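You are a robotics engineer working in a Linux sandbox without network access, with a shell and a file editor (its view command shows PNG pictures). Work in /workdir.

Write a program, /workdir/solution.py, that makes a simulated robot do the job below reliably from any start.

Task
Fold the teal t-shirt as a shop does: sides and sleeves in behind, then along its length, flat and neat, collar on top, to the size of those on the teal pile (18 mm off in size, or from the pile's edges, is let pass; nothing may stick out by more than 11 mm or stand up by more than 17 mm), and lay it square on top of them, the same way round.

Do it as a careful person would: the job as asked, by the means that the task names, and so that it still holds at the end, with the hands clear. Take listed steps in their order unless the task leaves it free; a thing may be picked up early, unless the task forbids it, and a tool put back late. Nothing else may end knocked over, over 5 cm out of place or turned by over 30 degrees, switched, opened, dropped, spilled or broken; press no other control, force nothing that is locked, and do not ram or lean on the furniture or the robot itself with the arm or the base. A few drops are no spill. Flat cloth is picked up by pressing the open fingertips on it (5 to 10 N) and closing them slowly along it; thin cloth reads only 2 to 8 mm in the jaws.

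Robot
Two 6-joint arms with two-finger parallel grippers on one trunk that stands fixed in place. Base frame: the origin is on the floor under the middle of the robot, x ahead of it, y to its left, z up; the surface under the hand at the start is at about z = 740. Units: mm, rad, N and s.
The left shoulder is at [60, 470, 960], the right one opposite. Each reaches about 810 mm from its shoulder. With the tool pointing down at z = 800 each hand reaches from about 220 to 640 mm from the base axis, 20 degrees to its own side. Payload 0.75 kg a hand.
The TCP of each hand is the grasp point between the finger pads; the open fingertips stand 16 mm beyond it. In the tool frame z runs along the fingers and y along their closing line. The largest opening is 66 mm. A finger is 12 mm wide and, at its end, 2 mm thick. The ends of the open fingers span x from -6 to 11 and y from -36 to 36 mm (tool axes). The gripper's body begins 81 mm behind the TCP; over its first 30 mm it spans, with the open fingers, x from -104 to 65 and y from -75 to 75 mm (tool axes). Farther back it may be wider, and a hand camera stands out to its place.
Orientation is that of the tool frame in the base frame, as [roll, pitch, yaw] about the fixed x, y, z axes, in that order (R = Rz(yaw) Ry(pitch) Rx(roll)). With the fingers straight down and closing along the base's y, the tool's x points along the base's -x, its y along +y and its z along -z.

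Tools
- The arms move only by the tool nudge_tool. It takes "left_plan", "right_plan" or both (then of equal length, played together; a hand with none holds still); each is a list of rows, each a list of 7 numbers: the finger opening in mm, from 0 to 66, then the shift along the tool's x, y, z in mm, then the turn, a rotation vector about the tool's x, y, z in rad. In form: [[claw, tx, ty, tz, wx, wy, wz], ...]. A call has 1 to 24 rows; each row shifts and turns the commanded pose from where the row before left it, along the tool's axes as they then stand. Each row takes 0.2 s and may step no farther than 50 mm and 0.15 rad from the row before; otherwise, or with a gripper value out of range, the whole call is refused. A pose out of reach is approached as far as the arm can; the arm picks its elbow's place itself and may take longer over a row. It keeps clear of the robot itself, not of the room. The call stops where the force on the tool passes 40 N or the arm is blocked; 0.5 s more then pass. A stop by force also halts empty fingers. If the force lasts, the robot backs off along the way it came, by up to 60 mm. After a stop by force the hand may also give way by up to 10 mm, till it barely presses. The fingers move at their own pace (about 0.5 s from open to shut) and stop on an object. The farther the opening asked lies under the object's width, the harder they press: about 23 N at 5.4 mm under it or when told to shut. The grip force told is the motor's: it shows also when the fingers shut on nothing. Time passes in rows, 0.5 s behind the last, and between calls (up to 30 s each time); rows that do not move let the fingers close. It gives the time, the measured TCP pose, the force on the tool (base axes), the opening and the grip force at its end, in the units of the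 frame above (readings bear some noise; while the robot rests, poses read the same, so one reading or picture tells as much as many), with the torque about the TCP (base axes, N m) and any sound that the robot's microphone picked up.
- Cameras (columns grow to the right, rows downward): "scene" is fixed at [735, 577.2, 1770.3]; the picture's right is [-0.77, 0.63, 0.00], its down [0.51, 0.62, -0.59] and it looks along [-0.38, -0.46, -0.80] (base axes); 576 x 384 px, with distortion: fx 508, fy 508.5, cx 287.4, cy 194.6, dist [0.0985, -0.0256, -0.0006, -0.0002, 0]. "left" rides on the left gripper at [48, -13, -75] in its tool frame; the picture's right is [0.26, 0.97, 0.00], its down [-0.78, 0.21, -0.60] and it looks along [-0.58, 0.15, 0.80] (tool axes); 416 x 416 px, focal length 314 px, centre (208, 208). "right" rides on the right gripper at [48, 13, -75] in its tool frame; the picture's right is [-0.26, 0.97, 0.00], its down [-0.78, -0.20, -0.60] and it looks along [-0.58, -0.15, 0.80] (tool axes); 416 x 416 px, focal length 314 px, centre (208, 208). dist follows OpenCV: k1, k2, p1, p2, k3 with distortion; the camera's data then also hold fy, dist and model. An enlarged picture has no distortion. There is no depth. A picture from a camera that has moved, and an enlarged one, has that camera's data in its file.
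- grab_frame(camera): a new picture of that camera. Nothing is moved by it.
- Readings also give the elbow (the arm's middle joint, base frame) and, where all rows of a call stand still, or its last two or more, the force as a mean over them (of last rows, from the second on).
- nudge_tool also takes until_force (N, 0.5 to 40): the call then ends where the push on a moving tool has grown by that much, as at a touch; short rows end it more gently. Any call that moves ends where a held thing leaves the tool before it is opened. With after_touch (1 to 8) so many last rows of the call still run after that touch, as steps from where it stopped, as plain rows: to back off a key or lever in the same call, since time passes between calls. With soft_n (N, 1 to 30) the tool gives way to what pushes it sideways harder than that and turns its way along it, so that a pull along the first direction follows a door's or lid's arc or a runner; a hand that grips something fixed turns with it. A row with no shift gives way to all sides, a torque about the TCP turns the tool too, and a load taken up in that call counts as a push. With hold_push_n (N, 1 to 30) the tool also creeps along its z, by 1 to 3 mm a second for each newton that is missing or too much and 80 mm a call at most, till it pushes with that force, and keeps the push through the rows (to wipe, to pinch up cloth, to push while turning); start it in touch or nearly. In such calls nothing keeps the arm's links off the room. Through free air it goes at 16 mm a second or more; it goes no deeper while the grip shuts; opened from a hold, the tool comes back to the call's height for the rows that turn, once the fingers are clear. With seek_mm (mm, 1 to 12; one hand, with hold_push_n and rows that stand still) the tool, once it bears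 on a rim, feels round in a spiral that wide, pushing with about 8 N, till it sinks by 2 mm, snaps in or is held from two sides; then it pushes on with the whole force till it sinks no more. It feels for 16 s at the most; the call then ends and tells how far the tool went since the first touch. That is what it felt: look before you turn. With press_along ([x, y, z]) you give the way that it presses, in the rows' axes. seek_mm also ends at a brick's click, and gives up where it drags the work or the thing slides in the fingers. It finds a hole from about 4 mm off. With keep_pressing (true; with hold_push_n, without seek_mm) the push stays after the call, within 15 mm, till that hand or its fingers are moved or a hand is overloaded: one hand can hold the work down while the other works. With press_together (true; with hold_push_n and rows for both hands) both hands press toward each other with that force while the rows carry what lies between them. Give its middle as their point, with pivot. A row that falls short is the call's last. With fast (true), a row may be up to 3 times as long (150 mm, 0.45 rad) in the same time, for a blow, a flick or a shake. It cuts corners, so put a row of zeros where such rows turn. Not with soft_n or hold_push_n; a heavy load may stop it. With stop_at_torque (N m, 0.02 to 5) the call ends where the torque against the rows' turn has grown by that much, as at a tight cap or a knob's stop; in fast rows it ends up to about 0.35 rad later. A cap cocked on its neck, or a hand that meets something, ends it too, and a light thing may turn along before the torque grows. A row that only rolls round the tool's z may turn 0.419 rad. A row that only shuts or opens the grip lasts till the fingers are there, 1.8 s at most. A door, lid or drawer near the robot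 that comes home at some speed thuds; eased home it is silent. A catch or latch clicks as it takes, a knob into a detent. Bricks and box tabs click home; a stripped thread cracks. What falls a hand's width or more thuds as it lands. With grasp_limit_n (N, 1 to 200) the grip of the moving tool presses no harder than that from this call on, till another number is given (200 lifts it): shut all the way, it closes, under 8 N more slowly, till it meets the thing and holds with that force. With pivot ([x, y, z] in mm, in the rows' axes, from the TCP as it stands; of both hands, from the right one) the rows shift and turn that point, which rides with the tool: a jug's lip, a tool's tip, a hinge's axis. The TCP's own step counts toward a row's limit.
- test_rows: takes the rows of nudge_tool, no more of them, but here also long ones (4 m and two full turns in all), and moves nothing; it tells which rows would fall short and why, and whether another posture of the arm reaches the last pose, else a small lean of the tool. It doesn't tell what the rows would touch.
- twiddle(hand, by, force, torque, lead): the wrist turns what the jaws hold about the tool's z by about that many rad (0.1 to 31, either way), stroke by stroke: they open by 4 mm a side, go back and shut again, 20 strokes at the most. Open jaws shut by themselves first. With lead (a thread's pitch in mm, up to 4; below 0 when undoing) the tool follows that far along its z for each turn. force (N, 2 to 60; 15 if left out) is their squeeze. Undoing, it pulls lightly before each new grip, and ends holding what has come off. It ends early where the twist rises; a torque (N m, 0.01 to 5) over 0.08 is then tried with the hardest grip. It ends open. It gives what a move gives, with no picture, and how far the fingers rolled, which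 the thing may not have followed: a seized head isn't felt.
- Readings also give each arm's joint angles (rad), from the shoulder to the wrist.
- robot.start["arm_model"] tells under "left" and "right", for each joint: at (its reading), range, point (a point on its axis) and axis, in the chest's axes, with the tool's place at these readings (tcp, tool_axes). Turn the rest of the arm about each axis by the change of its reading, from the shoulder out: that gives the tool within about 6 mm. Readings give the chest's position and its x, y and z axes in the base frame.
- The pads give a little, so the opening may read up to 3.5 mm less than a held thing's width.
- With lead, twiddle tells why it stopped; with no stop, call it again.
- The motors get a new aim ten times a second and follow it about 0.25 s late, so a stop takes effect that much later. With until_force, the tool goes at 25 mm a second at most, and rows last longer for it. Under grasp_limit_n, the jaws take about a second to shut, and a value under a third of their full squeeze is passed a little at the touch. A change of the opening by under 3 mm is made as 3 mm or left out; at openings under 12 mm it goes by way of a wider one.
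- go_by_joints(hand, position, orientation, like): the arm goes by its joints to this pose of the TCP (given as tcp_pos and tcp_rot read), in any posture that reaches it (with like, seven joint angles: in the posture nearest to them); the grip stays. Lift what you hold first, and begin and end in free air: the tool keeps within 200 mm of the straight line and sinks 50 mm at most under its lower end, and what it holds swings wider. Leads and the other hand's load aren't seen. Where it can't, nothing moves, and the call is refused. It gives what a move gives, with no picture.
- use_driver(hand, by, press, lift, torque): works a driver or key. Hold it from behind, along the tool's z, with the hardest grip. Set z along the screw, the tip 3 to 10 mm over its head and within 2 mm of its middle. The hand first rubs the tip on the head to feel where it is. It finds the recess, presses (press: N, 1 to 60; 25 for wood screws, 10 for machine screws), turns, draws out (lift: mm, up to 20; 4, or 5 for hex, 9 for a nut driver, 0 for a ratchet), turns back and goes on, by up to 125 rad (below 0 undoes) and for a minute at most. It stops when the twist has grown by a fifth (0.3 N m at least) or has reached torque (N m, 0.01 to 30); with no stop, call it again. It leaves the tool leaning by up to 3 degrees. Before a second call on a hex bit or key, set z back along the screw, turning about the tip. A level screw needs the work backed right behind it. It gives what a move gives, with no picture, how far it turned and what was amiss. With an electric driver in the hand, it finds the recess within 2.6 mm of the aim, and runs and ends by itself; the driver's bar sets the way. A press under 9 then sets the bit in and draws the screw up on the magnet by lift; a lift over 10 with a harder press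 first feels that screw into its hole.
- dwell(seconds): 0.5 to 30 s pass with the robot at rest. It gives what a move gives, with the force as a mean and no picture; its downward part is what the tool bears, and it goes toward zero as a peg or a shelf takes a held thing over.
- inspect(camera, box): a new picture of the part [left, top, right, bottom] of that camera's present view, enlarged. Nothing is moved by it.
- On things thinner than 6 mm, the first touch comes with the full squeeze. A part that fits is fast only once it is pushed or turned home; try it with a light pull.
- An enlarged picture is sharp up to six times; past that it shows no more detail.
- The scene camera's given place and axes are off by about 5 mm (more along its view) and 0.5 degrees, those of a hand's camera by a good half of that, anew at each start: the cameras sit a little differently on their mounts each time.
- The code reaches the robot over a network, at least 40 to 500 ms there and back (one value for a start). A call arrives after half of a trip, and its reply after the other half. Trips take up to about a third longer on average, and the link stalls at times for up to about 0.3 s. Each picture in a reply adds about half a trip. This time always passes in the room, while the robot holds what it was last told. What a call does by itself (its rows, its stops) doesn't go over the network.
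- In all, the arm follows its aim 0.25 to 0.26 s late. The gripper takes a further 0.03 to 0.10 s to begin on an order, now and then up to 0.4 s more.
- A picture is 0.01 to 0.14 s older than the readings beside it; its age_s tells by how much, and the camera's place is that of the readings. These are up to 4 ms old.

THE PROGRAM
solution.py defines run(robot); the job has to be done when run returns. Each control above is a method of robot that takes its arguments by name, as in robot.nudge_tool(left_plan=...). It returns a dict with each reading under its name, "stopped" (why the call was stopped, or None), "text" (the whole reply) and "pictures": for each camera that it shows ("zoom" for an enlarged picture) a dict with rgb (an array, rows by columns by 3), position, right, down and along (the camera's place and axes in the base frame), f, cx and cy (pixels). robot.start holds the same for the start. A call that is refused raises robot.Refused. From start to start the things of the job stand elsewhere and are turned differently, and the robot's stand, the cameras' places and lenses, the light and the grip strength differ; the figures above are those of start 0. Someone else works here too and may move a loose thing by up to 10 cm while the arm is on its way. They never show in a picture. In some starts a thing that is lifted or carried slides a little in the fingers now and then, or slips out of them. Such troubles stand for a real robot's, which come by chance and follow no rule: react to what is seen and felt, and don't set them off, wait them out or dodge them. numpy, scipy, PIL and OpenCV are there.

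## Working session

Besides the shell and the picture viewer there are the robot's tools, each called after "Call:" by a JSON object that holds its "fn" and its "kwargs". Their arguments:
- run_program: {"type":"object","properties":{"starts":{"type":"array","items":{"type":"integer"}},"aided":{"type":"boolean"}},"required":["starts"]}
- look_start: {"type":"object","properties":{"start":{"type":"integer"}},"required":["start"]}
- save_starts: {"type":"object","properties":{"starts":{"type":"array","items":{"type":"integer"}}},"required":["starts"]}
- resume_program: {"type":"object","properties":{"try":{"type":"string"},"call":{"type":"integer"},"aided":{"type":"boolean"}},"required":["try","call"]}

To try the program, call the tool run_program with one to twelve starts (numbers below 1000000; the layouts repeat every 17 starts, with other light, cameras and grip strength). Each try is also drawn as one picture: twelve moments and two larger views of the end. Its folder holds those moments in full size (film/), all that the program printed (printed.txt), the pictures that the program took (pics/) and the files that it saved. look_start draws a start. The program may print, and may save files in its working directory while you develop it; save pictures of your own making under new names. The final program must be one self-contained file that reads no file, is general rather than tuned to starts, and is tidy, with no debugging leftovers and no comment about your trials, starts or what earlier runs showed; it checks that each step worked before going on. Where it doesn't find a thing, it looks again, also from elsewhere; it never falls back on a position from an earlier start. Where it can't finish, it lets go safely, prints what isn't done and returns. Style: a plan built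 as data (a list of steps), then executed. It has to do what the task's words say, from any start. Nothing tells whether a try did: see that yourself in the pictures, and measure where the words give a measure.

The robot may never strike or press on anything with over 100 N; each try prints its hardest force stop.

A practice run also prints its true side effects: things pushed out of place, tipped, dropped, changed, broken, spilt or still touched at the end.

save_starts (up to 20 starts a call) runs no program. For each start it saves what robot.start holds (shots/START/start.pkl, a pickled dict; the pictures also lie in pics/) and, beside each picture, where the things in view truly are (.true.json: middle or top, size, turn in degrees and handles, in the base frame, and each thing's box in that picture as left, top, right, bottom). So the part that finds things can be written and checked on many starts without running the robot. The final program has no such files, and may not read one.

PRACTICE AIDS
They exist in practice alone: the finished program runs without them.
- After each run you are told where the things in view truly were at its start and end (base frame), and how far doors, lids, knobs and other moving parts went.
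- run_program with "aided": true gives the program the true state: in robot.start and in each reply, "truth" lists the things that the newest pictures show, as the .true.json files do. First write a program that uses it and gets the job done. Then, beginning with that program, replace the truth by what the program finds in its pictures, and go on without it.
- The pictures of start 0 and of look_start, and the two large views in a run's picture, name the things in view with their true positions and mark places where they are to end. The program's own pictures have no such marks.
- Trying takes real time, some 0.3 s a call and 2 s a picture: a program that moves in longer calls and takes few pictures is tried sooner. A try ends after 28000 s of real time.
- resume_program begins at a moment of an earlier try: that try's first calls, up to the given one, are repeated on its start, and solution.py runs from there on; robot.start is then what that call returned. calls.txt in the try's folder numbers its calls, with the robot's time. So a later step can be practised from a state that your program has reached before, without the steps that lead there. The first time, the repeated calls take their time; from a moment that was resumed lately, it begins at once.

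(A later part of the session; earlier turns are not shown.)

View /tmp/a.png

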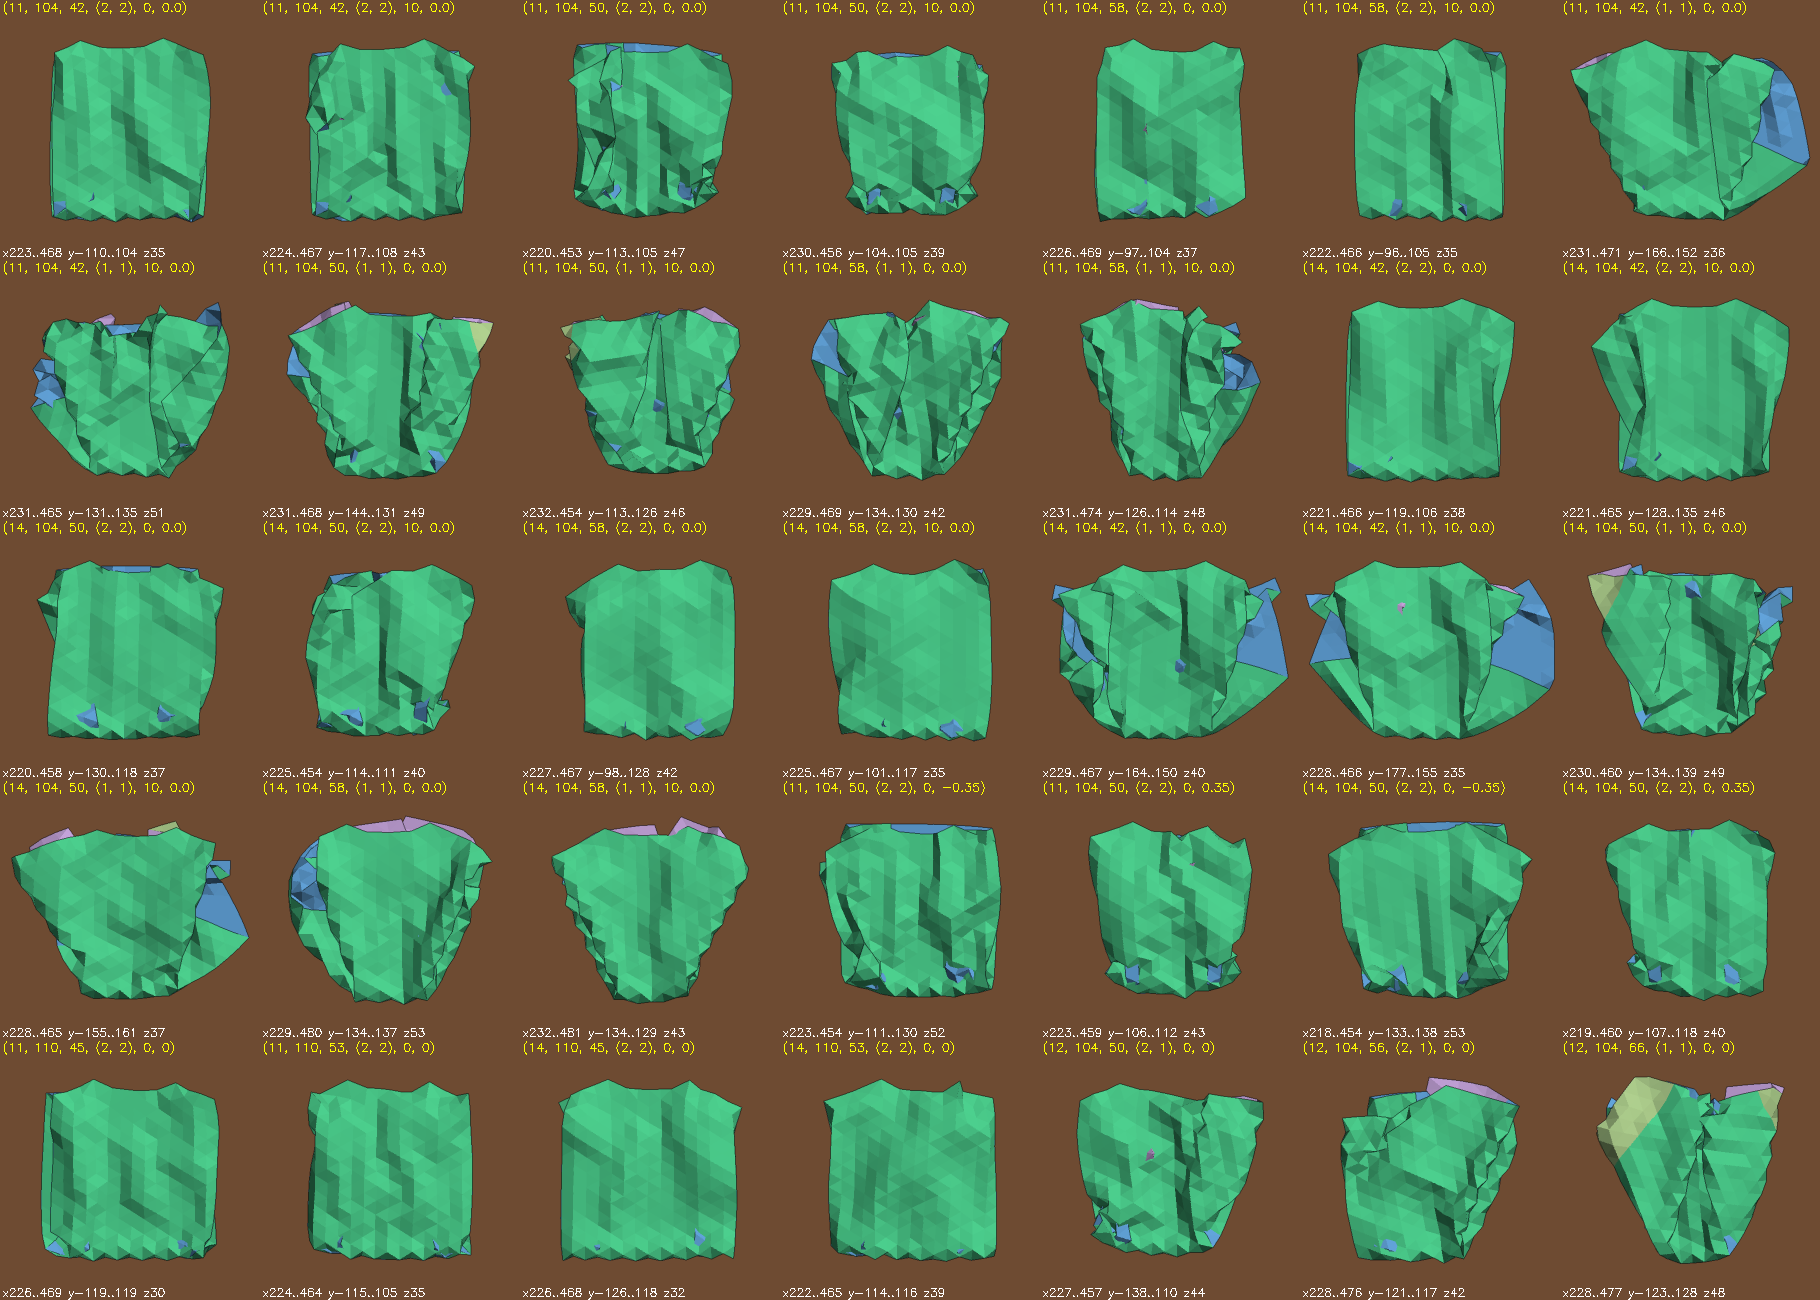

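```bash
cd /workdir; for s in 1 6; do tail -9 runs/014_start$s/log.txt | cut -c1-520; echo; done; grep -B3 "GAPS \[3[34]" runs/015_start*/log.txt | grep -E "TAKE|^runs.* t " | cut -c1-170 | head -12; cat mk.sh
```

```text
   pinch miss [ 3.54  0.06 -1.24  0.01  0.01 -0.  ]
PAIR [499.91188524 113.70443299] 435.0867994948766 1.5583735026078358
 t 238.4   | l [357. 335. 915.] [-0.01 -0.01 -1.59] err [11.  0.  1.] F [2.5, -1.8, -1.3] gap 3.4 | r [351. -99. 907.] [-0.01 -0.01  1.56] err [11.  4. -7.] F [2.4, 2.7, -0.2] gap 3.4
 t 241.7   | l [489. 328. 776.] [-0.36 -0.01 -1.6 ] err [-7. -4. 12.] F [-3.3, 0.2, 1.0] gap 3.4 | r [ 472. -100.  782.] [-0.33  0.02  1.56] err [-17.   7.  17.] F [-1.9, -2.5, 0.5] gap 3.4
 t 242.8   | l [497. 331. 766.] [-0.36 -0.01 -1.6 ] err [-6. -6. 14.] F [-4.2, 0.7, 3.1] gap 3.7 | r [ 488. -107.  761.] [-0.28  0.06  1.56] err [-18.   6.  13.] F [3.2, 2.4, 0.2] gap 3.4
 t 244.6   | l [532. 329. 765.] [-0.36 -0.01 -1.6 ] err [-7. -7. 13.] F [-6.9, 1.1, 5.3] gap 32.9 | r [ 523. -108.  761.] [-0.17  0.14  1.56] err [-19.   6.  14.] F [-4.9, -3.8, 0.4] gap 34.1
 t 245.9  SHORT | l [530. 332. 818.] [-0.38 -0.   -1.6 ] err [-9. -5. -4.] F [0.0, -0.5, -1.3] gap 33.5 | r [ 527. -103.  825.] [-0.14  0.12  1.55] err [-15.   8.   7.] F [-0.9, -0.8, 0.5] gap 34.1
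 t 247.2  SHORT | l [532. 334. 877.] [-0.38  0.   -1.6 ] err [-7. -3. 25.] F [-0.4, -0.5, -1.7] gap 33.5 | r [ 525. -105.  838.] [-0.15  0.11  1.55] err [-18.   7. -10.] F [0.6, -0.2, -0.8] gap 34.1
 t 248.3  SHORT | l [533. 334. 908.] [-0.38  0.   -1.6 ] err [-6. -3. 26.] F [-1.1, -0.7, -2.0] gap 33.5 | r [ 525. -105.  846.] [-0.14  0.12  1.54] err [-17.   6. -32.] F [-0.1, 1.4, -0.7] gap 34.1

   pinch miss [ 7.23  2.22  4.47  0.02  0.01 -0.  ]
PAIR [400.46043966  87.38192357] 149.98727251579348 -0.030097178422821003
 t 308.3   | l [480. -43. 997.] [ 0.26 -0.48 -2.93] err [  8.  -1. -18.] F [1.0, -0.4, -2.0] gap 2.4 | r [ 324.  -74. 1010.] [0.44 0.03 0.21] err [ 5.  3. -7.] F [1.3, 3.9, -0.1] gap 2.5
 t 312.7   | l [ 518. -169. 1028.] [ 0.69 -1.2  -1.33] err [ 8. -1. -6.] F [-4.1, 2.1, 0.2] gap 2.4 | r [ 554. -333. 1046.] [-0.04  0.12  1.81] err [ 5. -0. -1.] F [-5.3, -0.4, -2.5] gap 2.4
 t 316.6   | l [ 284. -224.  812.] [ 0.54 -0.62 -1.3 ] err [22. -1.  5.] F [3.8, -4.1, 6.1] gap 2.4 | r [ 305. -386.  813.] [0.32 0.2  1.81] err [10. -1.  2.] F [2.2, 0.7, -1.4] gap 2.5
 t 317.6   | l [ 284. -225.  812.] [ 0.54 -0.63 -1.3 ] err [42. -2. 10.] F [4.3, -5.3, 5.2] gap 2.4 | r [ 295. -386.  811.] [0.32 0.2  1.81] err [10. -1.  2.] F [2.2, 0.2, -0.3] gap 2.5
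 t 318.7  SHORT | l [ 284. -225.  812.] [ 0.54 -0.63 -1.3 ] err [44. -1. 10.] F [3.3, -4.0, 4.4] gap 30.7 | r [ 286. -387.  811.] [0.32 0.2  1.81] err [ 4. -1.  2.] F [1.8, 0.5, -1.0] gap 30.7
 t 319.8  SHORT | l [ 284. -225.  812.] [ 0.54 -0.63 -1.3 ] err [50. -0. 10.] F [3.6, -4.3, 3.7] gap 30.7 | r [ 280. -388.  811.] [0.32 0.2  1.81] err [ 4. -1.  2.] F [1.8, 1.0, -0.1] gap 30.7
 t 321.3  SHORT | l [ 285. -224.  812.] [ 0.54 -0.62 -1.3 ] err [59.  3. 10.] F [2.3, -0.5, 3.6] gap 37.7 | r [ 272. -389.  810.] [0.32 0.2  1.81] err [ 4. -1.  2.] F [2.1, 0.4, -0.8] gap 37.7

runs/015_start0/log.txt- t 159.1   | l [ 239. -100.  777.] [0.21 0.01 0.  ] err [ 5. -2.  5.] F [1.7, -0.7, 1.0] gap 34.1
runs/015_start0/log.txt- t 159.9   | l [ 243. -100.  770.] [ 0.21 -0.01  0.01] err [15. -4. 17.] F [3.7, -4.6, 8.7] gap 34.1
runs/015_start0/log.txt- t 164.7   | r [ 666. -102.  769.] [0.73 0.41 0.5 ] err [ 9. -1.  2.] F [-3.6, -2.2, 2.1] gap 34.1
runs/015_start0/log.txt- t 171.7   | r [666. -96. 762.] [0.76 0.43 0.5 ] err [17.  5. 11.] F [-1.6, -2.1, 7.9] gap 4.2
runs/015_start1/log.txt- t 179.5   | l [257. -99. 782.] [ 0.2  -0.01 -0.01] err [13. -2. 10.] F [-0.3, -0.2, 0.7] gap 33.8
runs/015_start1/log.txt- t 180.7   | l [251. -97. 765.] [ 0.21 -0.01 -0.01] err [20. -2. 17.] F [0.0, 0.0, 1.1] gap 33.8
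runs/015_start1/log.txt- t 185.6   | r [ 665. -109.  770.] [0.69 0.37 0.49] err [ 9. -4.  3.] F [-4.8, -3.5, 1.8] gap 34.1
runs/015_start1/log.txt- t 197.7   | r [662. -95. 755.] [0.73 0.4  0.49] err [15.  6.  3.] F [-4.6, -2.8, 9.8] gap 3.1
runs/015_start11/log.txt- t 147.8   | l [259. -96. 775.] [0.2  0.01 0.01] err [16.  0.  3.] F [-0.1, 2.3, 0.5] gap 33.7
runs/015_start11/log.txt- t 148.6   | l [253. -97. 764.] [0.21 0.   0.02] err [25. -0.  8.] F [0.7, -1.1, 0.4] gap 33.7
runs/015_start15/log.txt- t 166.1   | l [ 268. -100.  778.] [ 0.31 -0.    0.01] err [18. -2.  7.] F [-0.1, -1.0, 0.8] gap 34.0
runs/015_start15/log.txt- t 167.0   | l [268. -99. 772.] [ 0.31 -0.    0.02] err [36. -3. 21.] F [0.6, -1.5, 0.9] gap 34.0
#!/bin/bash
cd /workdir; cat "$@" > solution.py; python3 -m py_compile solution.py && date
```

```bash
cd /workdir && ls -la . d2 sim && wc -l d2/*.py sim/*.py && cat mk.sh b.sh g.py
```

```text
.:
total 124
drwxr-xr-x  10 agent agent  4096 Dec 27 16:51 .
drwxr-xr-x  22 root  root   4096 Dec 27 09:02 ..
drwxr-xr-x   2 agent agent  4096 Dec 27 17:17 __pycache__
-rwxr-xr-x   1 agent agent   128 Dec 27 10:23 b.sh
drwxr-xr-x   2 agent agent  4096 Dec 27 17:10 d2
drwxr-xr-x   2 agent agent  4096 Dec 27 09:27 dev
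-rw-r--r--   1 agent agent   845 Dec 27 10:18 g.py
-rw-r--r--   1 agent agent   563 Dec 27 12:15 gaps.py
-rw-r--r--   1 agent agent   626 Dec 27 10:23 ld.py
-rwxr-xr-x   1 agent agent    91 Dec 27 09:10 mk.sh
-rw-r--r--   1 agent agent  2638 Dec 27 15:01 mock.py
-rw-r--r--   1 agent agent   610 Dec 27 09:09 mont.py
drwxr-xr-x   2 agent agent  4096 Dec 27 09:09 pics
-rw-r--r--   1 agent agent   728 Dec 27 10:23 r.py
drwxr-xr-x 107 agent agent  4096 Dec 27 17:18 runs
drwxr-xr-x  19 agent agent  4096 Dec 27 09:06 shots
drwxr-xr-x   2 agent agent  4096 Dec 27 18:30 sim
-rw-r--r--   1 agent agent 50749 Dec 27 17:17 solution.py
drwxr-xr-x   3 agent agent  4096 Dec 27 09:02 start0

d2:
total 152
drwxr-xr-x  2 agent agent  4096 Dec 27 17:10 .
drwxr-xr-x 10 agent agent  4096 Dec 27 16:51 ..
-rw-r--r--  1 agent agent  6057 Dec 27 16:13 a_kin.py
-rw-r--r--  1 agent agent  5734 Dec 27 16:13 b_arms.py
-rw-r--r--  1 agent agent  9849 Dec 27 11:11 c_view.py
-rw-r--r--  1 agent agent   596 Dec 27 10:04 d_shape.py
-rw-r--r--  1 agent agent  3534 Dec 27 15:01 dev.py
-rw-r--r--  1 agent agent  9862 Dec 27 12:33 e10.py
-rw-r--r--  1 agent agent  8620 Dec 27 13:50 e11.py
-rw-r--r--  1 agent agent 11628 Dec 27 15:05 e12.py
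-rw-r--r--  1 agent agent  8643 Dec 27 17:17 e13.py
-rw-r--r--  1 agent agent  3028 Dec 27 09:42 e5.py
-rw-r--r--  1 agent agent  3750 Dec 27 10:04 e6.py
-rw-r--r--  1 agent agent  2274 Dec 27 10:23 e7.py
-rw-r--r--  1 agent agent  7298 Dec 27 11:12 e8.py
-rw-r--r--  1 agent agent  9275 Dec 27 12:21 e9.py
-rw-r--r--  1 agent agent  3717 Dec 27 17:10 f_help.py
-rw-r--r--  1 agent agent  5001 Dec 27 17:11 g_pile.py
-rw-r--r--  1 agent agent  6102 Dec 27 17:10 h_steps.py
-rw-r--r--  1 agent agent   754 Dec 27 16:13 x.py
-rw-r--r--  1 agent agent  1516 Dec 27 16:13 z_resume.py

sim:
total 68
drwxr-xr-x  2 agent agent 4096 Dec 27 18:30 .
drwxr-xr-x 10 agent agent 4096 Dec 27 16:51 ..
-rw-r--r--  1 agent agent 9642 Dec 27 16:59 cl.py
-rw-r--r--  1 agent agent 3062 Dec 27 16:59 lib.py
-rw-r--r--  1 agent agent  919 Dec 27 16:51 t1.py
-rw-r--r--  1 agent agent  817 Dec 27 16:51 t2.py
-rw-r--r--  1 agent agent  442 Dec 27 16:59 t3.py
-rw-r--r--  1 agent agent 1508 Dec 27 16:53 t4.py
-rw-r--r--  1 agent agent  741 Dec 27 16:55 t5.py
-rw-r--r--  1 agent agent 1073 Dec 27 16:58 t6.py
-rw-r--r--  1 agent agent 1328 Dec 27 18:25 t7.py
-rw-r--r--  1 agent agent 1106 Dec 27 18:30 t8.py
-rw-r--r--  1 agent agent 6168 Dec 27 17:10 twin.py
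-rw-r--r--  1 agent agent 1105 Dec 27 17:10 w1.py
   161 d2/a_kin.py
   107 d2/b_arms.py
   195 d2/c_view.py
    18 d2/d_shape.py
    53 d2/dev.py
   127 d2/e10.py
   102 d2/e11.py
   141 d2/e12.py
   106 d2/e13.py
    43 d2/e5.py
    50 d2/e6.py
    31 d2/e7.py
   103 d2/e8.py
   123 d2/e9.py
    67 d2/f_help.py
    57 d2/g_pile.py
    77 d2/h_steps.py
    10 d2/x.py
     2 d2/z_resume.py
   123 sim/cl.py
    51 sim/lib.py
    15 sim/t1.py
    15 sim/t2.py
     4 sim/t3.py
    22 sim/t4.py
     9 sim/t5.py
    12 sim/t6.py
    20 sim/t7.py
    13 sim/t8.py
    78 sim/twin.py
    22 sim/w1.py
  1957 total
#!/bin/bash
cd /workdir; cat "$@" > solution.py; python3 -m py_compile solution.py && date
#!/bin/bash
cd /workdir; ./mk.sh d2/a_kin.py d2/c_view.py d2/b_arms.py d2/d_shape.py d2/dev.py d2/z_resume.py d2/f_help.py "$@"
import sys,cv2,numpy as np,os
run=sys.argv[1]; starts=sys.argv[2].split(','); names=sys.argv[3].split(','); H=int(sys.argv[4]) if len(sys.argv)>4 else 300
rows=[]
for s in starts:
    row=[]
    for n in names:
        im=cv2.imread(f'/workdir/runs/{run}_start{s}/{n}.png')
        if im is None: continue
        if im.shape[:2]==(420,760): im=im[70:390,90:500]
        im=cv2.resize(im,(im.shape[1]*H//im.shape[0],H),interpolation=cv2.INTER_AREA); cv2.putText(im,f'{s} {n}',(3,12),0,0.45,(0,255,255)); row.append(im)
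    if row: rows.append(np.hstack(row))
cols=int(sys.argv[5]) if len(sys.argv)>5 else 1
W=max(r.shape[1] for r in rows); rows=[np.pad(r,((0,0),(0,W-r.shape[1]),(0,0))) for r in rows]
while len(rows)%cols: rows.append(rows[0]*0)
cv2.imwrite('/tmp/a.png',np.vstack([np.hstack(rows[k:k+cols]) for k in range(0,len(rows),cols)]))
```

```bash
cd /workdir && cat d2/a_kin.py d2/b_arms.py
```

```text
import numpy as np
import cv2
from scipy import ndimage, optimize
from scipy.spatial.transform import Rotation

HANDS = ('left', 'right')
UP = np.array([0., 0., 1.])
TABLE = 740.
SHOULDER = {'left': np.array([60., 470., 960.]), 'right': np.array([60., -470., 960.])}
UPPER_ARM, FOREARM, WRIST, BEND = 305.85, 300., 199.7, 0.196
LIMITS = np.array([[-2.95, 2.95], [-1.7, 1.2], [0.55, 3.], [-2.3, 2.3], [0.15, 2.1], [-2.9, 2.9]])
FINGERTIP, OPEN = 16., 66.
CAMERA = {'left': (np.array([48., -13., -75.]), np.array([[.26, .97, 0.], [-.78, .21, -.6], [-.58, .15, .8]]).T),
          'right': (np.array([48., 13., -75.]), np.array([[-.26, .97, 0.], [-.78, -.2, -.6], [-.58, -.15, .8]]).T)}


def unit(v):
    v = np.asarray(v, float)
    return v / max(np.linalg.norm(v), 1e-9)


def way(angle):
    return np.array([np.cos(angle), np.sin(angle)])


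def angle_of(v):
    return float(np.arctan2(v[1], v[0]))


def across(v):
    return np.array([-v[1], v[0]])


def wrap(angle):
    return (angle + np.pi) % (2 * np.pi) - np.pi


def turn(vector):
    return Rotation.from_rotvec(vector).as_matrix()


def at(xy, height):
    return np.array([xy[0], xy[1], TABLE + height])


def azimuth(hand, p):
    return angle_of(np.asarray(p[:2]) - SHOULDER[hand][:2])


def pose(p, lean=(0., 0.), yaw=0.):
    """A tool pose as six numbers: its place, the way its fingers lean from straight down, and its yaw."""
    return np.array([*p, *lean, yaw], float)


def axes(q):
    return turn([q[4], -q[3], 0.]) @ turn([0., 0., q[5]]) @ np.diag([-1., 1., -1.])


def pose_of(hand, p, rot):
    z = rot[:, 2]
    lean = unit(z[:2]) * np.arccos(np.clip(-z[2], -1, 1))
    y = turn([lean[1], -lean[0], 0.]).T @ rot[:, 1]
    ahead = azimuth(hand, p - WRIST * z)
    return pose(p, lean, ahead + wrap(angle_of(y) - np.pi / 2 - ahead))


def joints(hand, q):
    """The arm's joint angles at a pose, or None beyond its reach."""
    rot = axes(q)
    w = q[:3] - rot[:, 2] * WRIST - SHOULDER[hand]
    d = np.linalg.norm(w)
    if not 60 < d < UPPER_ARM + FOREARM - 0.5:
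        return None
    rise = np.arctan2(w[2], np.hypot(w[0], w[1]))
    upper = rise + np.arccos((UPPER_ARM ** 2 + d * d - FOREARM ** 2) / (2 * UPPER_ARM * d))
    fore = rise - np.arccos((FOREARM ** 2 + d * d - UPPER_ARM ** 2) / (2 * FOREARM * d))
    m = (turn([0., 0., angle_of(w)]) @ turn([0., -fore, 0.])).T @ rot @ np.array([[0, 0, -1.], [0, 1, 0], [1, 0, 0]])
    wrist = np.arctan2(m[1, 0], -m[2, 0]), np.arccos(np.clip(m[0, 0], -1, 1)), np.arctan2(m[0, 1], m[0, 2])
    return np.array([angle_of(w), np.pi / 2 - upper - BEND, upper + BEND - fore, *wrist])


def tool_at(shoulder, j):
    """The TCP's place and axes at these joint angles; takes one posture or many."""
    base, upper, fore = j[..., 0], j[..., 1] + BEND, j[..., 1] + j[..., 2] - np.pi / 2
    out = UPPER_ARM * np.sin(upper) + FOREARM * np.cos(fore)
    wrist = np.stack([out * np.cos(base), out * np.sin(base), UPPER_ARM * np.cos(upper) - FOREARM * np.sin(fore)], -1)
    rot = (Rotation.from_euler('ZY', np.stack([base, fore], -1)) * Rotation.from_euler('XYX', j[..., 3:])).as_matrix()
    rot = rot @ np.array([[0, 0, 1.], [0, 1, 0], [-1, 0, 0]])
    return shoulder + wrist + WRIST * rot[..., 2], rot


def shifted(hand, q, offsets):
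    """The pose that the tool has if the joints stand off by these angles."""
    j = joints(hand, q)
    if j is None:
        return q
    moved = pose_of(hand, *tool_at(SHOULDER[hand], j + offsets))
    moved[5] = q[5] + wrap(moved[5] - q[5])
    return moved


def reaches(hand, q):
    j = joints(hand, q)
    return j is not None and np.minimum(j - LIMITS[:, 0], LIMITS[:, 1] - j).min() > 0


def spare(hand, q):
    """The least angle that any joint has to spare at a pose; below zero out of reach."""
    j = joints(hand, q)
    return -9. if j is None else np.minimum(j - LIMITS[:, 0], LIMITS[:, 1] - j).min()


def leaning_out(hand, xy, posed):
    """The first pose that the arm reaches as the lean that is added to it grows outward."""
    outward, best = way(azimuth(hand, xy)), None
    for extra in np.arange(0., 2.2, 0.02):
        q = posed(extra * outward)
        j = joints(hand, q)
        if j is not None and j[1] < LIMITS[1, 1] and j[2] > LIMITS[2, 0] and j[4] < LIMITS[4, 1]:
            return q
    return posed(0. * outward)


def within_reach(hand, q):
    """The pose, leaning outward as far as the arm needs to get there."""
    return leaning_out(hand, q, lambda extra: pose(q[:3], q[3:5] + extra, q[5]))


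def fingers_at(hand, xy, height, yaw, lean=(0., 0.)):
    """The pose with the fingertips at this place, leaning outward as far as the arm needs."""
    def posed(extra):
        q = pose(at(xy, height), lean + extra, yaw)
        return q - pose(FINGERTIP * axes(q)[:, 2])
    return leaning_out(hand, xy, posed)


def looking(hand, eye, target, down):
    """The pose that puts a hand's camera at eye, looking at target, with the picture's bottom toward down."""
    along = unit(np.asarray(target, float) - eye)
    down = np.append(down, 0.)
    down = unit(down - along * (down @ along))
    u, _, v = np.linalg.svd(CAMERA[hand][1])
    rot = np.column_stack([np.cross(down, along), down, along]) @ (u @ v).T
    return pose_of(hand, np.asarray(eye, float) - rot @ CAMERA[hand][0], rot)


def pinch_pose(hand, xy, line, height=0., yaw_near=None, lean_along=None):
    """Fingertips level at xy, closing across line, leaning along it as little as reach allows."""
    ahead = azimuth(hand, xy)
    near = ahead if yaw_near is None else yaw_near
    yaws = sorted((ahead + wrap(angle_of(line) + k * np.pi - ahead) for k in (0, 1)), key=lambda a: abs(a - near))
    for tilt in np.arange(0., 0.9, 0.05):
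        for yaw in yaws:
            for lean in (tilt, -tilt) if tilt < 0.56 else (tilt,):
                q = pose(at(xy, height), way(yaw) * lean, yaw)
                q[:3] -= FINGERTIP * axes(q)[:, 2]
                if reaches(hand, q + pose([0, 0, 60])) and reaches(hand, q + pose([0, 0, -15])):
                    return q
    return None


CLOSING = ((0, 1), (0, 1), (0.2, 1), (0.55, 0.7), (0.9, 0.35), (1, 0))


class Trouble(Exception):
    """A step did not have its effect."""


def twist(a, b):
    return 20 * Rotation.from_matrix(axes(a).T @ axes(a + (b - a) / 20)).magnitude()


def apart(a, b):
    return np.linalg.norm((a - b)[:3]) + 200 * Rotation.from_matrix(axes(a).T @ axes(b)).magnitude()


class Arms:
    """Moves the hands along true poses in the base frame, and looks through their cameras."""

    def __init__(self, robot):
        self.robot, self.reading, self.calibration = robot, robot.start, Calibration()
        self.command = {h: self.read(h) for h in HANDS}
        self.gap = {h: OPEN if self.reading[h + '_finger_gap'] > 15 else 0. for h in HANDS}

    def read(self, hand):
        rot = Rotation.from_euler('xyz', self.reading[hand + '_tcp_rot']).as_matrix()
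        return pose_of(hand, np.array(self.reading[hand + '_tcp_pos'], float), rot)

    def where(self, hand):
        return shifted(hand, self.read(hand), self.calibration.offsets(hand))

    def aim(self, hand, rise=0.):
        return shifted(hand, self.command[hand], self.calibration.offsets(hand)) + pose([0, 0, rise])

    def command_for(self, hand, q):
        return shifted(hand, within_reach(hand, q), -self.calibration.offsets(hand))

    def holds(self, hand):
        return self.gap[hand] == 0 and 0.5 < self.reading[hand + '_finger_gap'] < 20

    def view(self, hand):
        view = View(hand, self.robot.grab_frame(camera=hand)['pictures'][hand], self.read(hand))
        self.calibration.correct([view])
        lag = (self.read(hand) - self.command[hand])[:3]
        self.command[hand][:3] += lag - np.clip(lag, -10, 10)
        keep_view(view)  # DEV
        return view

    def play(self, tracks, **options):
        """Plays equally long lists of (commanded pose, gap), one for each hand named."""
        count, done, short = len(next(iter(tracks.values()))), 0, 0
        while done < count:
            size, plans = min(24, count - done), {}
            for hand, track in tracks.items():
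                before, rows = self.command[hand], []
                for q, gap in track[done:done + size]:
                    rot = axes(before)
                    rows.append([float(v) for v in (gap, *(rot.T @ (q - before)[:3]),
                                                    *Rotation.from_matrix(rot.T @ axes(q)).as_rotvec())])
                    before = q
                plans[hand + '_plan'] = rows
            self.reading = self.robot.nudge_tool(**plans, **options)
            off = [max(apart(self.read(h), track[done + k][0]) for h, track in tracks.items()) for k in range(size)]
            last = size - 1 if off[-1] < 60 else int(np.argmin(off))
            for hand, track in tracks.items():
                self.command[hand], self.gap[hand] = track[done + last][0].copy(), track[done + last][1]
            note_move(self, tracks, off[-1])  # DEV
            short += off[-1] >= 60
            if self.reading['stopped'] or short > 2:
                self.command.update({h: self.read(h) for h in tracks})
                raise Trouble(self.reading['stopped'] or 'a hand fell short of its aim')
            done += last + 1

    def move(self, step=45., gaps=None, rest=0, **paths):
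        """Takes the hands together through lists of poses; the fingers go to gaps as they set off."""
        gaps = {h: (gaps or {}).get(h, self.gap[h]) for h in paths}
        paths = {h: [self.aim(h)] + list(np.atleast_2d(p)) for h, p in paths.items()}
        tracks = {h: [(self.command[h], gaps[h])] for h in paths}
        for leg in range(len(next(iter(paths.values()))) - 1):
            ends = {h: (p[leg], p[leg + 1]) for h, p in paths.items()}
            count = 1 + int(max(max(np.linalg.norm((b - a)[:3]) / step, twist(a, b) / 0.125) for a, b in ends.values()))
            for k in range(1, count + 1):
                pairs = {h: (tracks[h][-1][0], self.command_for(h, a + (b - a) * k / count)) for h, (a, b) in ends.items()}
                parts = 1 + int(max(max(np.linalg.norm((b - a)[:3]) / 49, twist(a, b) / 0.142) for a, b in pairs.values()))
                for hand, (a, b) in pairs.items():
                    tracks[hand] += [(a + (b - a) * i / parts, gaps[hand]) for i in range(1, parts + 1)]
        self.play({h: track[1:] + track[-1:] * rest for h, track in tracks.items()})

    def settle(self, **goals):
        """Makes up for what the soft joints leave between the hands and their goals."""
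        self.move(**{h: self.aim(h) + pose(np.clip((q - self.where(h))[:3], -20, 20)) for h, q in goals.items()})

    def pinch(self, width, push=7., creep=None, **poses):
        """Presses the open fingertips on the cloth under the poses and closes them along it."""
        self.move(gaps=dict.fromkeys(poses, width), **{h: [q + pose([0, 0, 75]), q + pose([0, 0, 16])] for h, q in poses.items()})
        goals = {h: self.command[h] + (q - self.where(h)) * [1, 1, 1, 0, 0, 0] + pose([0, 0, 3]) for h, q in poses.items()}
        down = unit(sum(axes(goal).T @ -UP for goal in goals.values()))
        try:
            drift = {h: pose([*(creep or {}).get(h, (0, 0)), 0]) for h in poses}
            self.play({h: [(goal + drift[h] * gone, width * share) for gone, share in CLOSING] for h, goal in goals.items()},
                      hold_push_n=push, press_along=[float(v) for v in down])
        except Trouble:
            log('   RECLOSE')  # DEV
            self.play({h: [(self.command[h] - pose([0, 0, 10]), 0.)] * 3 for h in goals})
        for hand in poses:
            self.command[hand][2] = self.read(hand)[2] - 10
            log('   pinch miss', (self.where(hand) - poses[hand]).round(2))  # DEV
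```

```bash
cd /workdir && cat d2/c_view.py d2/d_shape.py
```

```text
CELL = 2.
CORNER = np.array([100., -900.])
MAP_SHAPE = (420, 760)
FINGER_OUTLINES = ([(0, 95), (126, 92), (126, 156), (0, 382)], [(308, 141), (416, 204), (416, 416), (328, 416), (285, 190)])
TABLE_TINT = np.array([0.35, -0.4])


def place_of(cells):
    return CORNER + CELL * np.asarray(cells, float)


def cell_of(xy):
    return (np.asarray(xy, float) - CORNER) / CELL


MAP = place_of(np.moveaxis(np.indices(MAP_SHAPE), 0, -1)).astype(np.float32)


def disc(radius):
    size = 2 * int(round(radius / CELL)) + 1
    return cv2.getStructuringElement(cv2.MORPH_ELLIPSE, (size, size))


def grown(mask, radius):
    return cv2.dilate(mask.astype(np.uint8), disc(radius)) > 0


def shrunk(mask, radius):
    return cv2.erode(mask.astype(np.uint8), disc(radius), borderValue=0) > 0


def blurred(image, sigma, mask=None):
    if mask is None:
        return cv2.GaussianBlur(image.astype(np.float32), (0, 0), sigma)
    return blurred(image * mask, sigma) / (blurred(mask, sigma) + 1e-4)


class View:
    """A picture of a hand's camera, with its colours as red and blue against green, and its light."""

    def __init__(self, hand, picture, q):
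        self.hand, self.joints, self.read_tcp = hand, joints(hand, q), q[:3]
        self.eye = np.array(picture['position'], float)
        self.rot = np.column_stack([picture[k] for k in ('right', 'down', 'along')]).astype(float)
        self.mount = axes(q).T @ (self.eye - q[:3]), axes(q).T @ self.rot
        self.focal, self.centre = float(picture['f']), np.array([picture['cx'], picture['cy']], float) - 0.5
        self.rgb = np.asarray(picture['rgb'])  # DEV
        clear = np.ones(picture['rgb'].shape[:2], np.uint8)
        for outline in FINGER_OUTLINES:
            cv2.fillPoly(clear, [np.array(outline, np.int32)], 0)
        self.clear = clear if hand == 'left' else clear[:, ::-1].copy()
        logs = np.log(blurred(np.asarray(picture['rgb']), 0.7) + 4)
        self.colours = np.dstack([logs[..., 0] - logs[..., 1], logs[..., 2] - logs[..., 1], logs[..., 1]])
        brown = (self.clear > 0) & (np.abs(self.colours[..., :2] - TABLE_TINT).max(2) < 0.17) & (logs[..., 1] > 3.9)
        if brown.mean() > 0.08:
            self.colours[..., :2] -= (np.median(self.colours[brown, :2], axis=0) - TABLE_TINT).astype(np.float32)

    def pixels(self, xy, height=0.):
        d = (xy - self.eye[:2]).astype(np.float32) @ self.rot[:2].astype(np.float32)
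        d += ((TABLE + height - self.eye[2]) * self.rot[2]).astype(np.float32)
        return np.where(d[..., 2:] > 1, d[..., :2] / np.maximum(d[..., 2:], 1) * self.focal + self.centre, -9).astype(np.float32)

    def rays(self, xy):
        pixels = self.pixels(xy)
        return np.column_stack([(pixels - self.centre) / self.focal, np.ones(len(pixels))])

    def from_above(self, height=0.):
        """Red, blue and light as maps of the plane at that height, and where the maps are filled."""
        pixels = self.pixels(MAP, height)
        colours = cv2.remap(self.colours, pixels, None, cv2.INTER_LINEAR, borderMode=cv2.BORDER_REPLICATE)
        steep = np.linalg.norm(MAP - self.eye[:2].astype(np.float32), axis=2) < 1.5 * (self.eye[2] - TABLE - height)
        return (*cv2.split(colours), (cv2.remap(self.clear, pixels, None, cv2.INTER_NEAREST) > 0) & steep)


def is_table(red, blue):
    return (np.abs(red - TABLE_TINT[0]) < 0.13) & (np.abs(blue - TABLE_TINT[1]) < 0.2)


def is_card(red, blue, light):
    return (red < -0.05) & (blue > -0.06) & (light > 4.2)


def is_teal(red, blue):
    return (red < 0.05) & (blue < -0.1 - 0.4 * np.maximum(red + 0.15, 0)) & (blue > -0.6)


def marks_of(view):
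    """Scratches on the table and creases in flat card as a map, and the cells where they stand out."""
    red, blue, light, seen = view.from_above()
    fine = light - 3.2 - cv2.medianBlur(np.clip(light * 100 - 320, 0, 255).astype(np.uint8), 11).astype(np.float32) / 100
    marks = np.zeros(MAP_SHAPE, np.float32)
    for flat, sign in ((is_table(red, blue), 1), (is_card(red, blue, light), -1)):
        flat = shrunk(grown(flat & seen, 4), 12)
        if flat.sum() > 500:
            relief = (fine - blurred(fine, 5, flat)) * sign
            marks += np.clip(relief / (1.48 * np.median(np.abs(relief[flat]))) - 1, 0, 7) * flat
    strength = cv2.cornerMinEigenVal(marks, 5)
    cells = np.argwhere((strength == cv2.dilate(strength, disc(14))) & (strength > 0.15))
    return marks, cells[np.argsort(-strength[tuple(cells.T)])[:50]], seen


def matches(a, b, reach, half=12):
    """Pairs of places on the maps of two views that show the same marks."""
    span, found = half + int(reach / CELL), []
    wide_a, wide_b = np.pad(a[0], span), np.pad(b[0], span)
    for i, j in a[1][b[2][tuple(a[1].T)]]:
        patch = wide_a[i + span - half:i + span + half + 1, j + span - half:j + span + half + 1]
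        window = wide_b[i:i + 2 * span + 1, j:j + 2 * span + 1]
        energy = cv2.boxFilter(window ** 2, -1, patch.shape, normalize=False)[half:-half, half:-half]
        score = cv2.matchTemplate(window, patch, cv2.TM_CCORR) / np.sqrt((energy + 20) * ((patch ** 2).sum() + 20))
        u, v = np.unravel_index(score.argmax(), score.shape)
        if score[u, v] > 0.5 and 0 < min(u, v) and max(u, v) < len(score) - 1:
            peak = [(s[0] - s[2]) / (2 * (s[0] - 2 * s[1] + s[2]) - 1e-9) for s in (score[u - 1:u + 2, v], score[u, v - 1:v + 2])]
            found.append([i, j, i + u + peak[0] + half - span, j + v + peak[1] + half - span])
    found = np.array(found, np.float32).reshape(-1, 2, 2)
    if len(found) >= 5:
        fit, good = cv2.estimateAffine2D(found[:, 0].copy(), found[:, 1].copy(), ransacReprojThreshold=2.2)
        if fit is not None and good.sum() >= 5 and np.abs(fit[:, :2] - np.eye(2)).max() < 0.25:
            return place_of(found[good[:, 0] > 0])
    return found[:0]


class Calibration:
    """Each arm's joint offsets and camera mount, found from marks that several views have in common."""
    SPREAD = np.array([*np.radians([1., .6, .6, 3., 2., 2., .3, .3, .3]), 2., 2., 2.])

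    def __init__(self):
        self.values = np.zeros((2, 12))

    def offsets(self, hand):
        return (self.values[HANDS.index(hand)] * self.SPREAD)[:6]

    def cameras(self, views, values):
        own = values[[HANDS.index(v.hand) for v in views]] * self.SPREAD
        tcp, rot = tool_at(np.array([SHOULDER[v.hand] for v in views]), np.array([v.joints for v in views]) + own[:, :6])
        eye = tcp + np.einsum('nij,nj->ni', rot, np.array([v.mount[0] for v in views]) + own[:, 9:])
        return tcp, eye, rot @ turn(own[:, 6:9]) @ np.array([v.mount[1] for v in views])

    def correct(self, views):
        for view, _, eye, rot in zip(views, *self.cameras(views, self.values)):
            view.eye, view.rot = eye, rot

    def fit(self, views, reach):
        """Refines the values and returns, for each hand, how many marks agree with them."""
        marks, owners, rays = [marks_of(v) for v in views], [], []
        for a in range(len(views)):
            for b in range(a):
                found = matches(marks[a], marks[b], reach)
                owners += [(a, b)] * len(found)
                rays += list(zip(views[a].rays(found[:, 0]), views[b].rays(found[:, 1])))
        if not owners:
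            return dict.fromkeys(HANDS, 0)
        owners, rays, read = np.array(owners), np.array(rays), np.array([v.read_tcp for v in views])

        def misfit(values, loose):
            tcp, eye, rot = self.cameras(views, values.reshape(2, 12))
            ray, eye = np.einsum('nkij,nkj->nki', rot[owners], rays), eye[owners]
            hit = eye[..., :2] + ray[..., :2] * (TABLE + 0.5 - eye[..., 2:]) / ray[..., 2:]
            gap = hit[:, 0] - hit[:, 1]
            gap = gap / np.sqrt(1 + np.linalg.norm(gap, axis=1, keepdims=True) / loose) / loose ** 0.5
            return np.concatenate([gap.ravel(), values, (tcp - read).ravel() / 15])

        for loose in (6., 1.):
            result = optimize.least_squares(misfit, self.values.ravel(), args=(loose,), loss='soft_l1', max_nfev=12)
            self.values = result.x.reshape(2, 12)
        self.correct(views)
        agree = np.linalg.norm(result.fun[:2 * len(owners)].reshape(-1, 2), axis=1) < 1.3
        log('  calib', len(owners), agree.sum(), np.degrees(self.offsets('left')).round(1), np.degrees(self.offsets('right')).round(1))  # DEV
        return {h: int(np.isin(owners[agree], [k for k, v in enumerate(views) if v.hand == h]).any(1).sum()) for h in HANDS}


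class Map:
    """What several views show of the plane at one height, each place taken from the steepest view."""

    def __init__(self, views, height=0.):
        self.red, self.blue, self.light, weights = (np.zeros(MAP_SHAPE, np.float32) for _ in range(4))
        for view in views:
            red, blue, light, seen = view.from_above(height)
            off = np.linalg.norm(MAP - view.eye[:2].astype(np.float32), axis=2)
            weight = seen / (off + 0.35 * (view.eye[2] - TABLE))
            better = weight > weights
            for ours, new in ((self.red, red), (self.blue, blue), (self.light, light), (weights, weight)):
                ours[better] = new[better]
        self.seen = weights > 0
        self.teal = grown(shrunk(self.seen & is_teal(self.red, self.blue) & (self.light < 5.45), 4), 4)
        self.cloth = ndimage.binary_fill_holes(shrunk(grown(self.teal, 6), 6))

    def pieces(self, least=6000.):
        """The masks of the separate pieces of cloth, the largest first."""
        count, labels, stats, _ = cv2.connectedComponentsWithStats(self.cloth.astype(np.uint8))
        order = sorted(range(1, count), key=lambda k: -stats[k, 4])
        pieces = [labels == k for k in order if stats[k, 4] * CELL ** 2 > least]
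        return [piece for piece in pieces if np.median(self.red[piece]) < -0.12]


def outline_of(mask):
    contours = cv2.findContours(mask.astype(np.uint8), cv2.RETR_EXTERNAL, cv2.CHAIN_APPROX_NONE)[0]
    return place_of(max(contours, key=len)[:, 0, ::-1])


def middle_of(mask):
    return MAP[mask].mean(0).astype(float)


def tip_of(mask, toward):
    """Where the cloth reaches farthest that way, and the way that it points there."""
    outline = outline_of(mask)
    reach = outline @ toward
    tip = outline[reach > reach.max() - 3].mean(0)
    near = MAP[mask & (np.linalg.norm(MAP - tip.astype(np.float32), axis=2) < 45)]
    return tip, unit(tip - near.mean(0))
```

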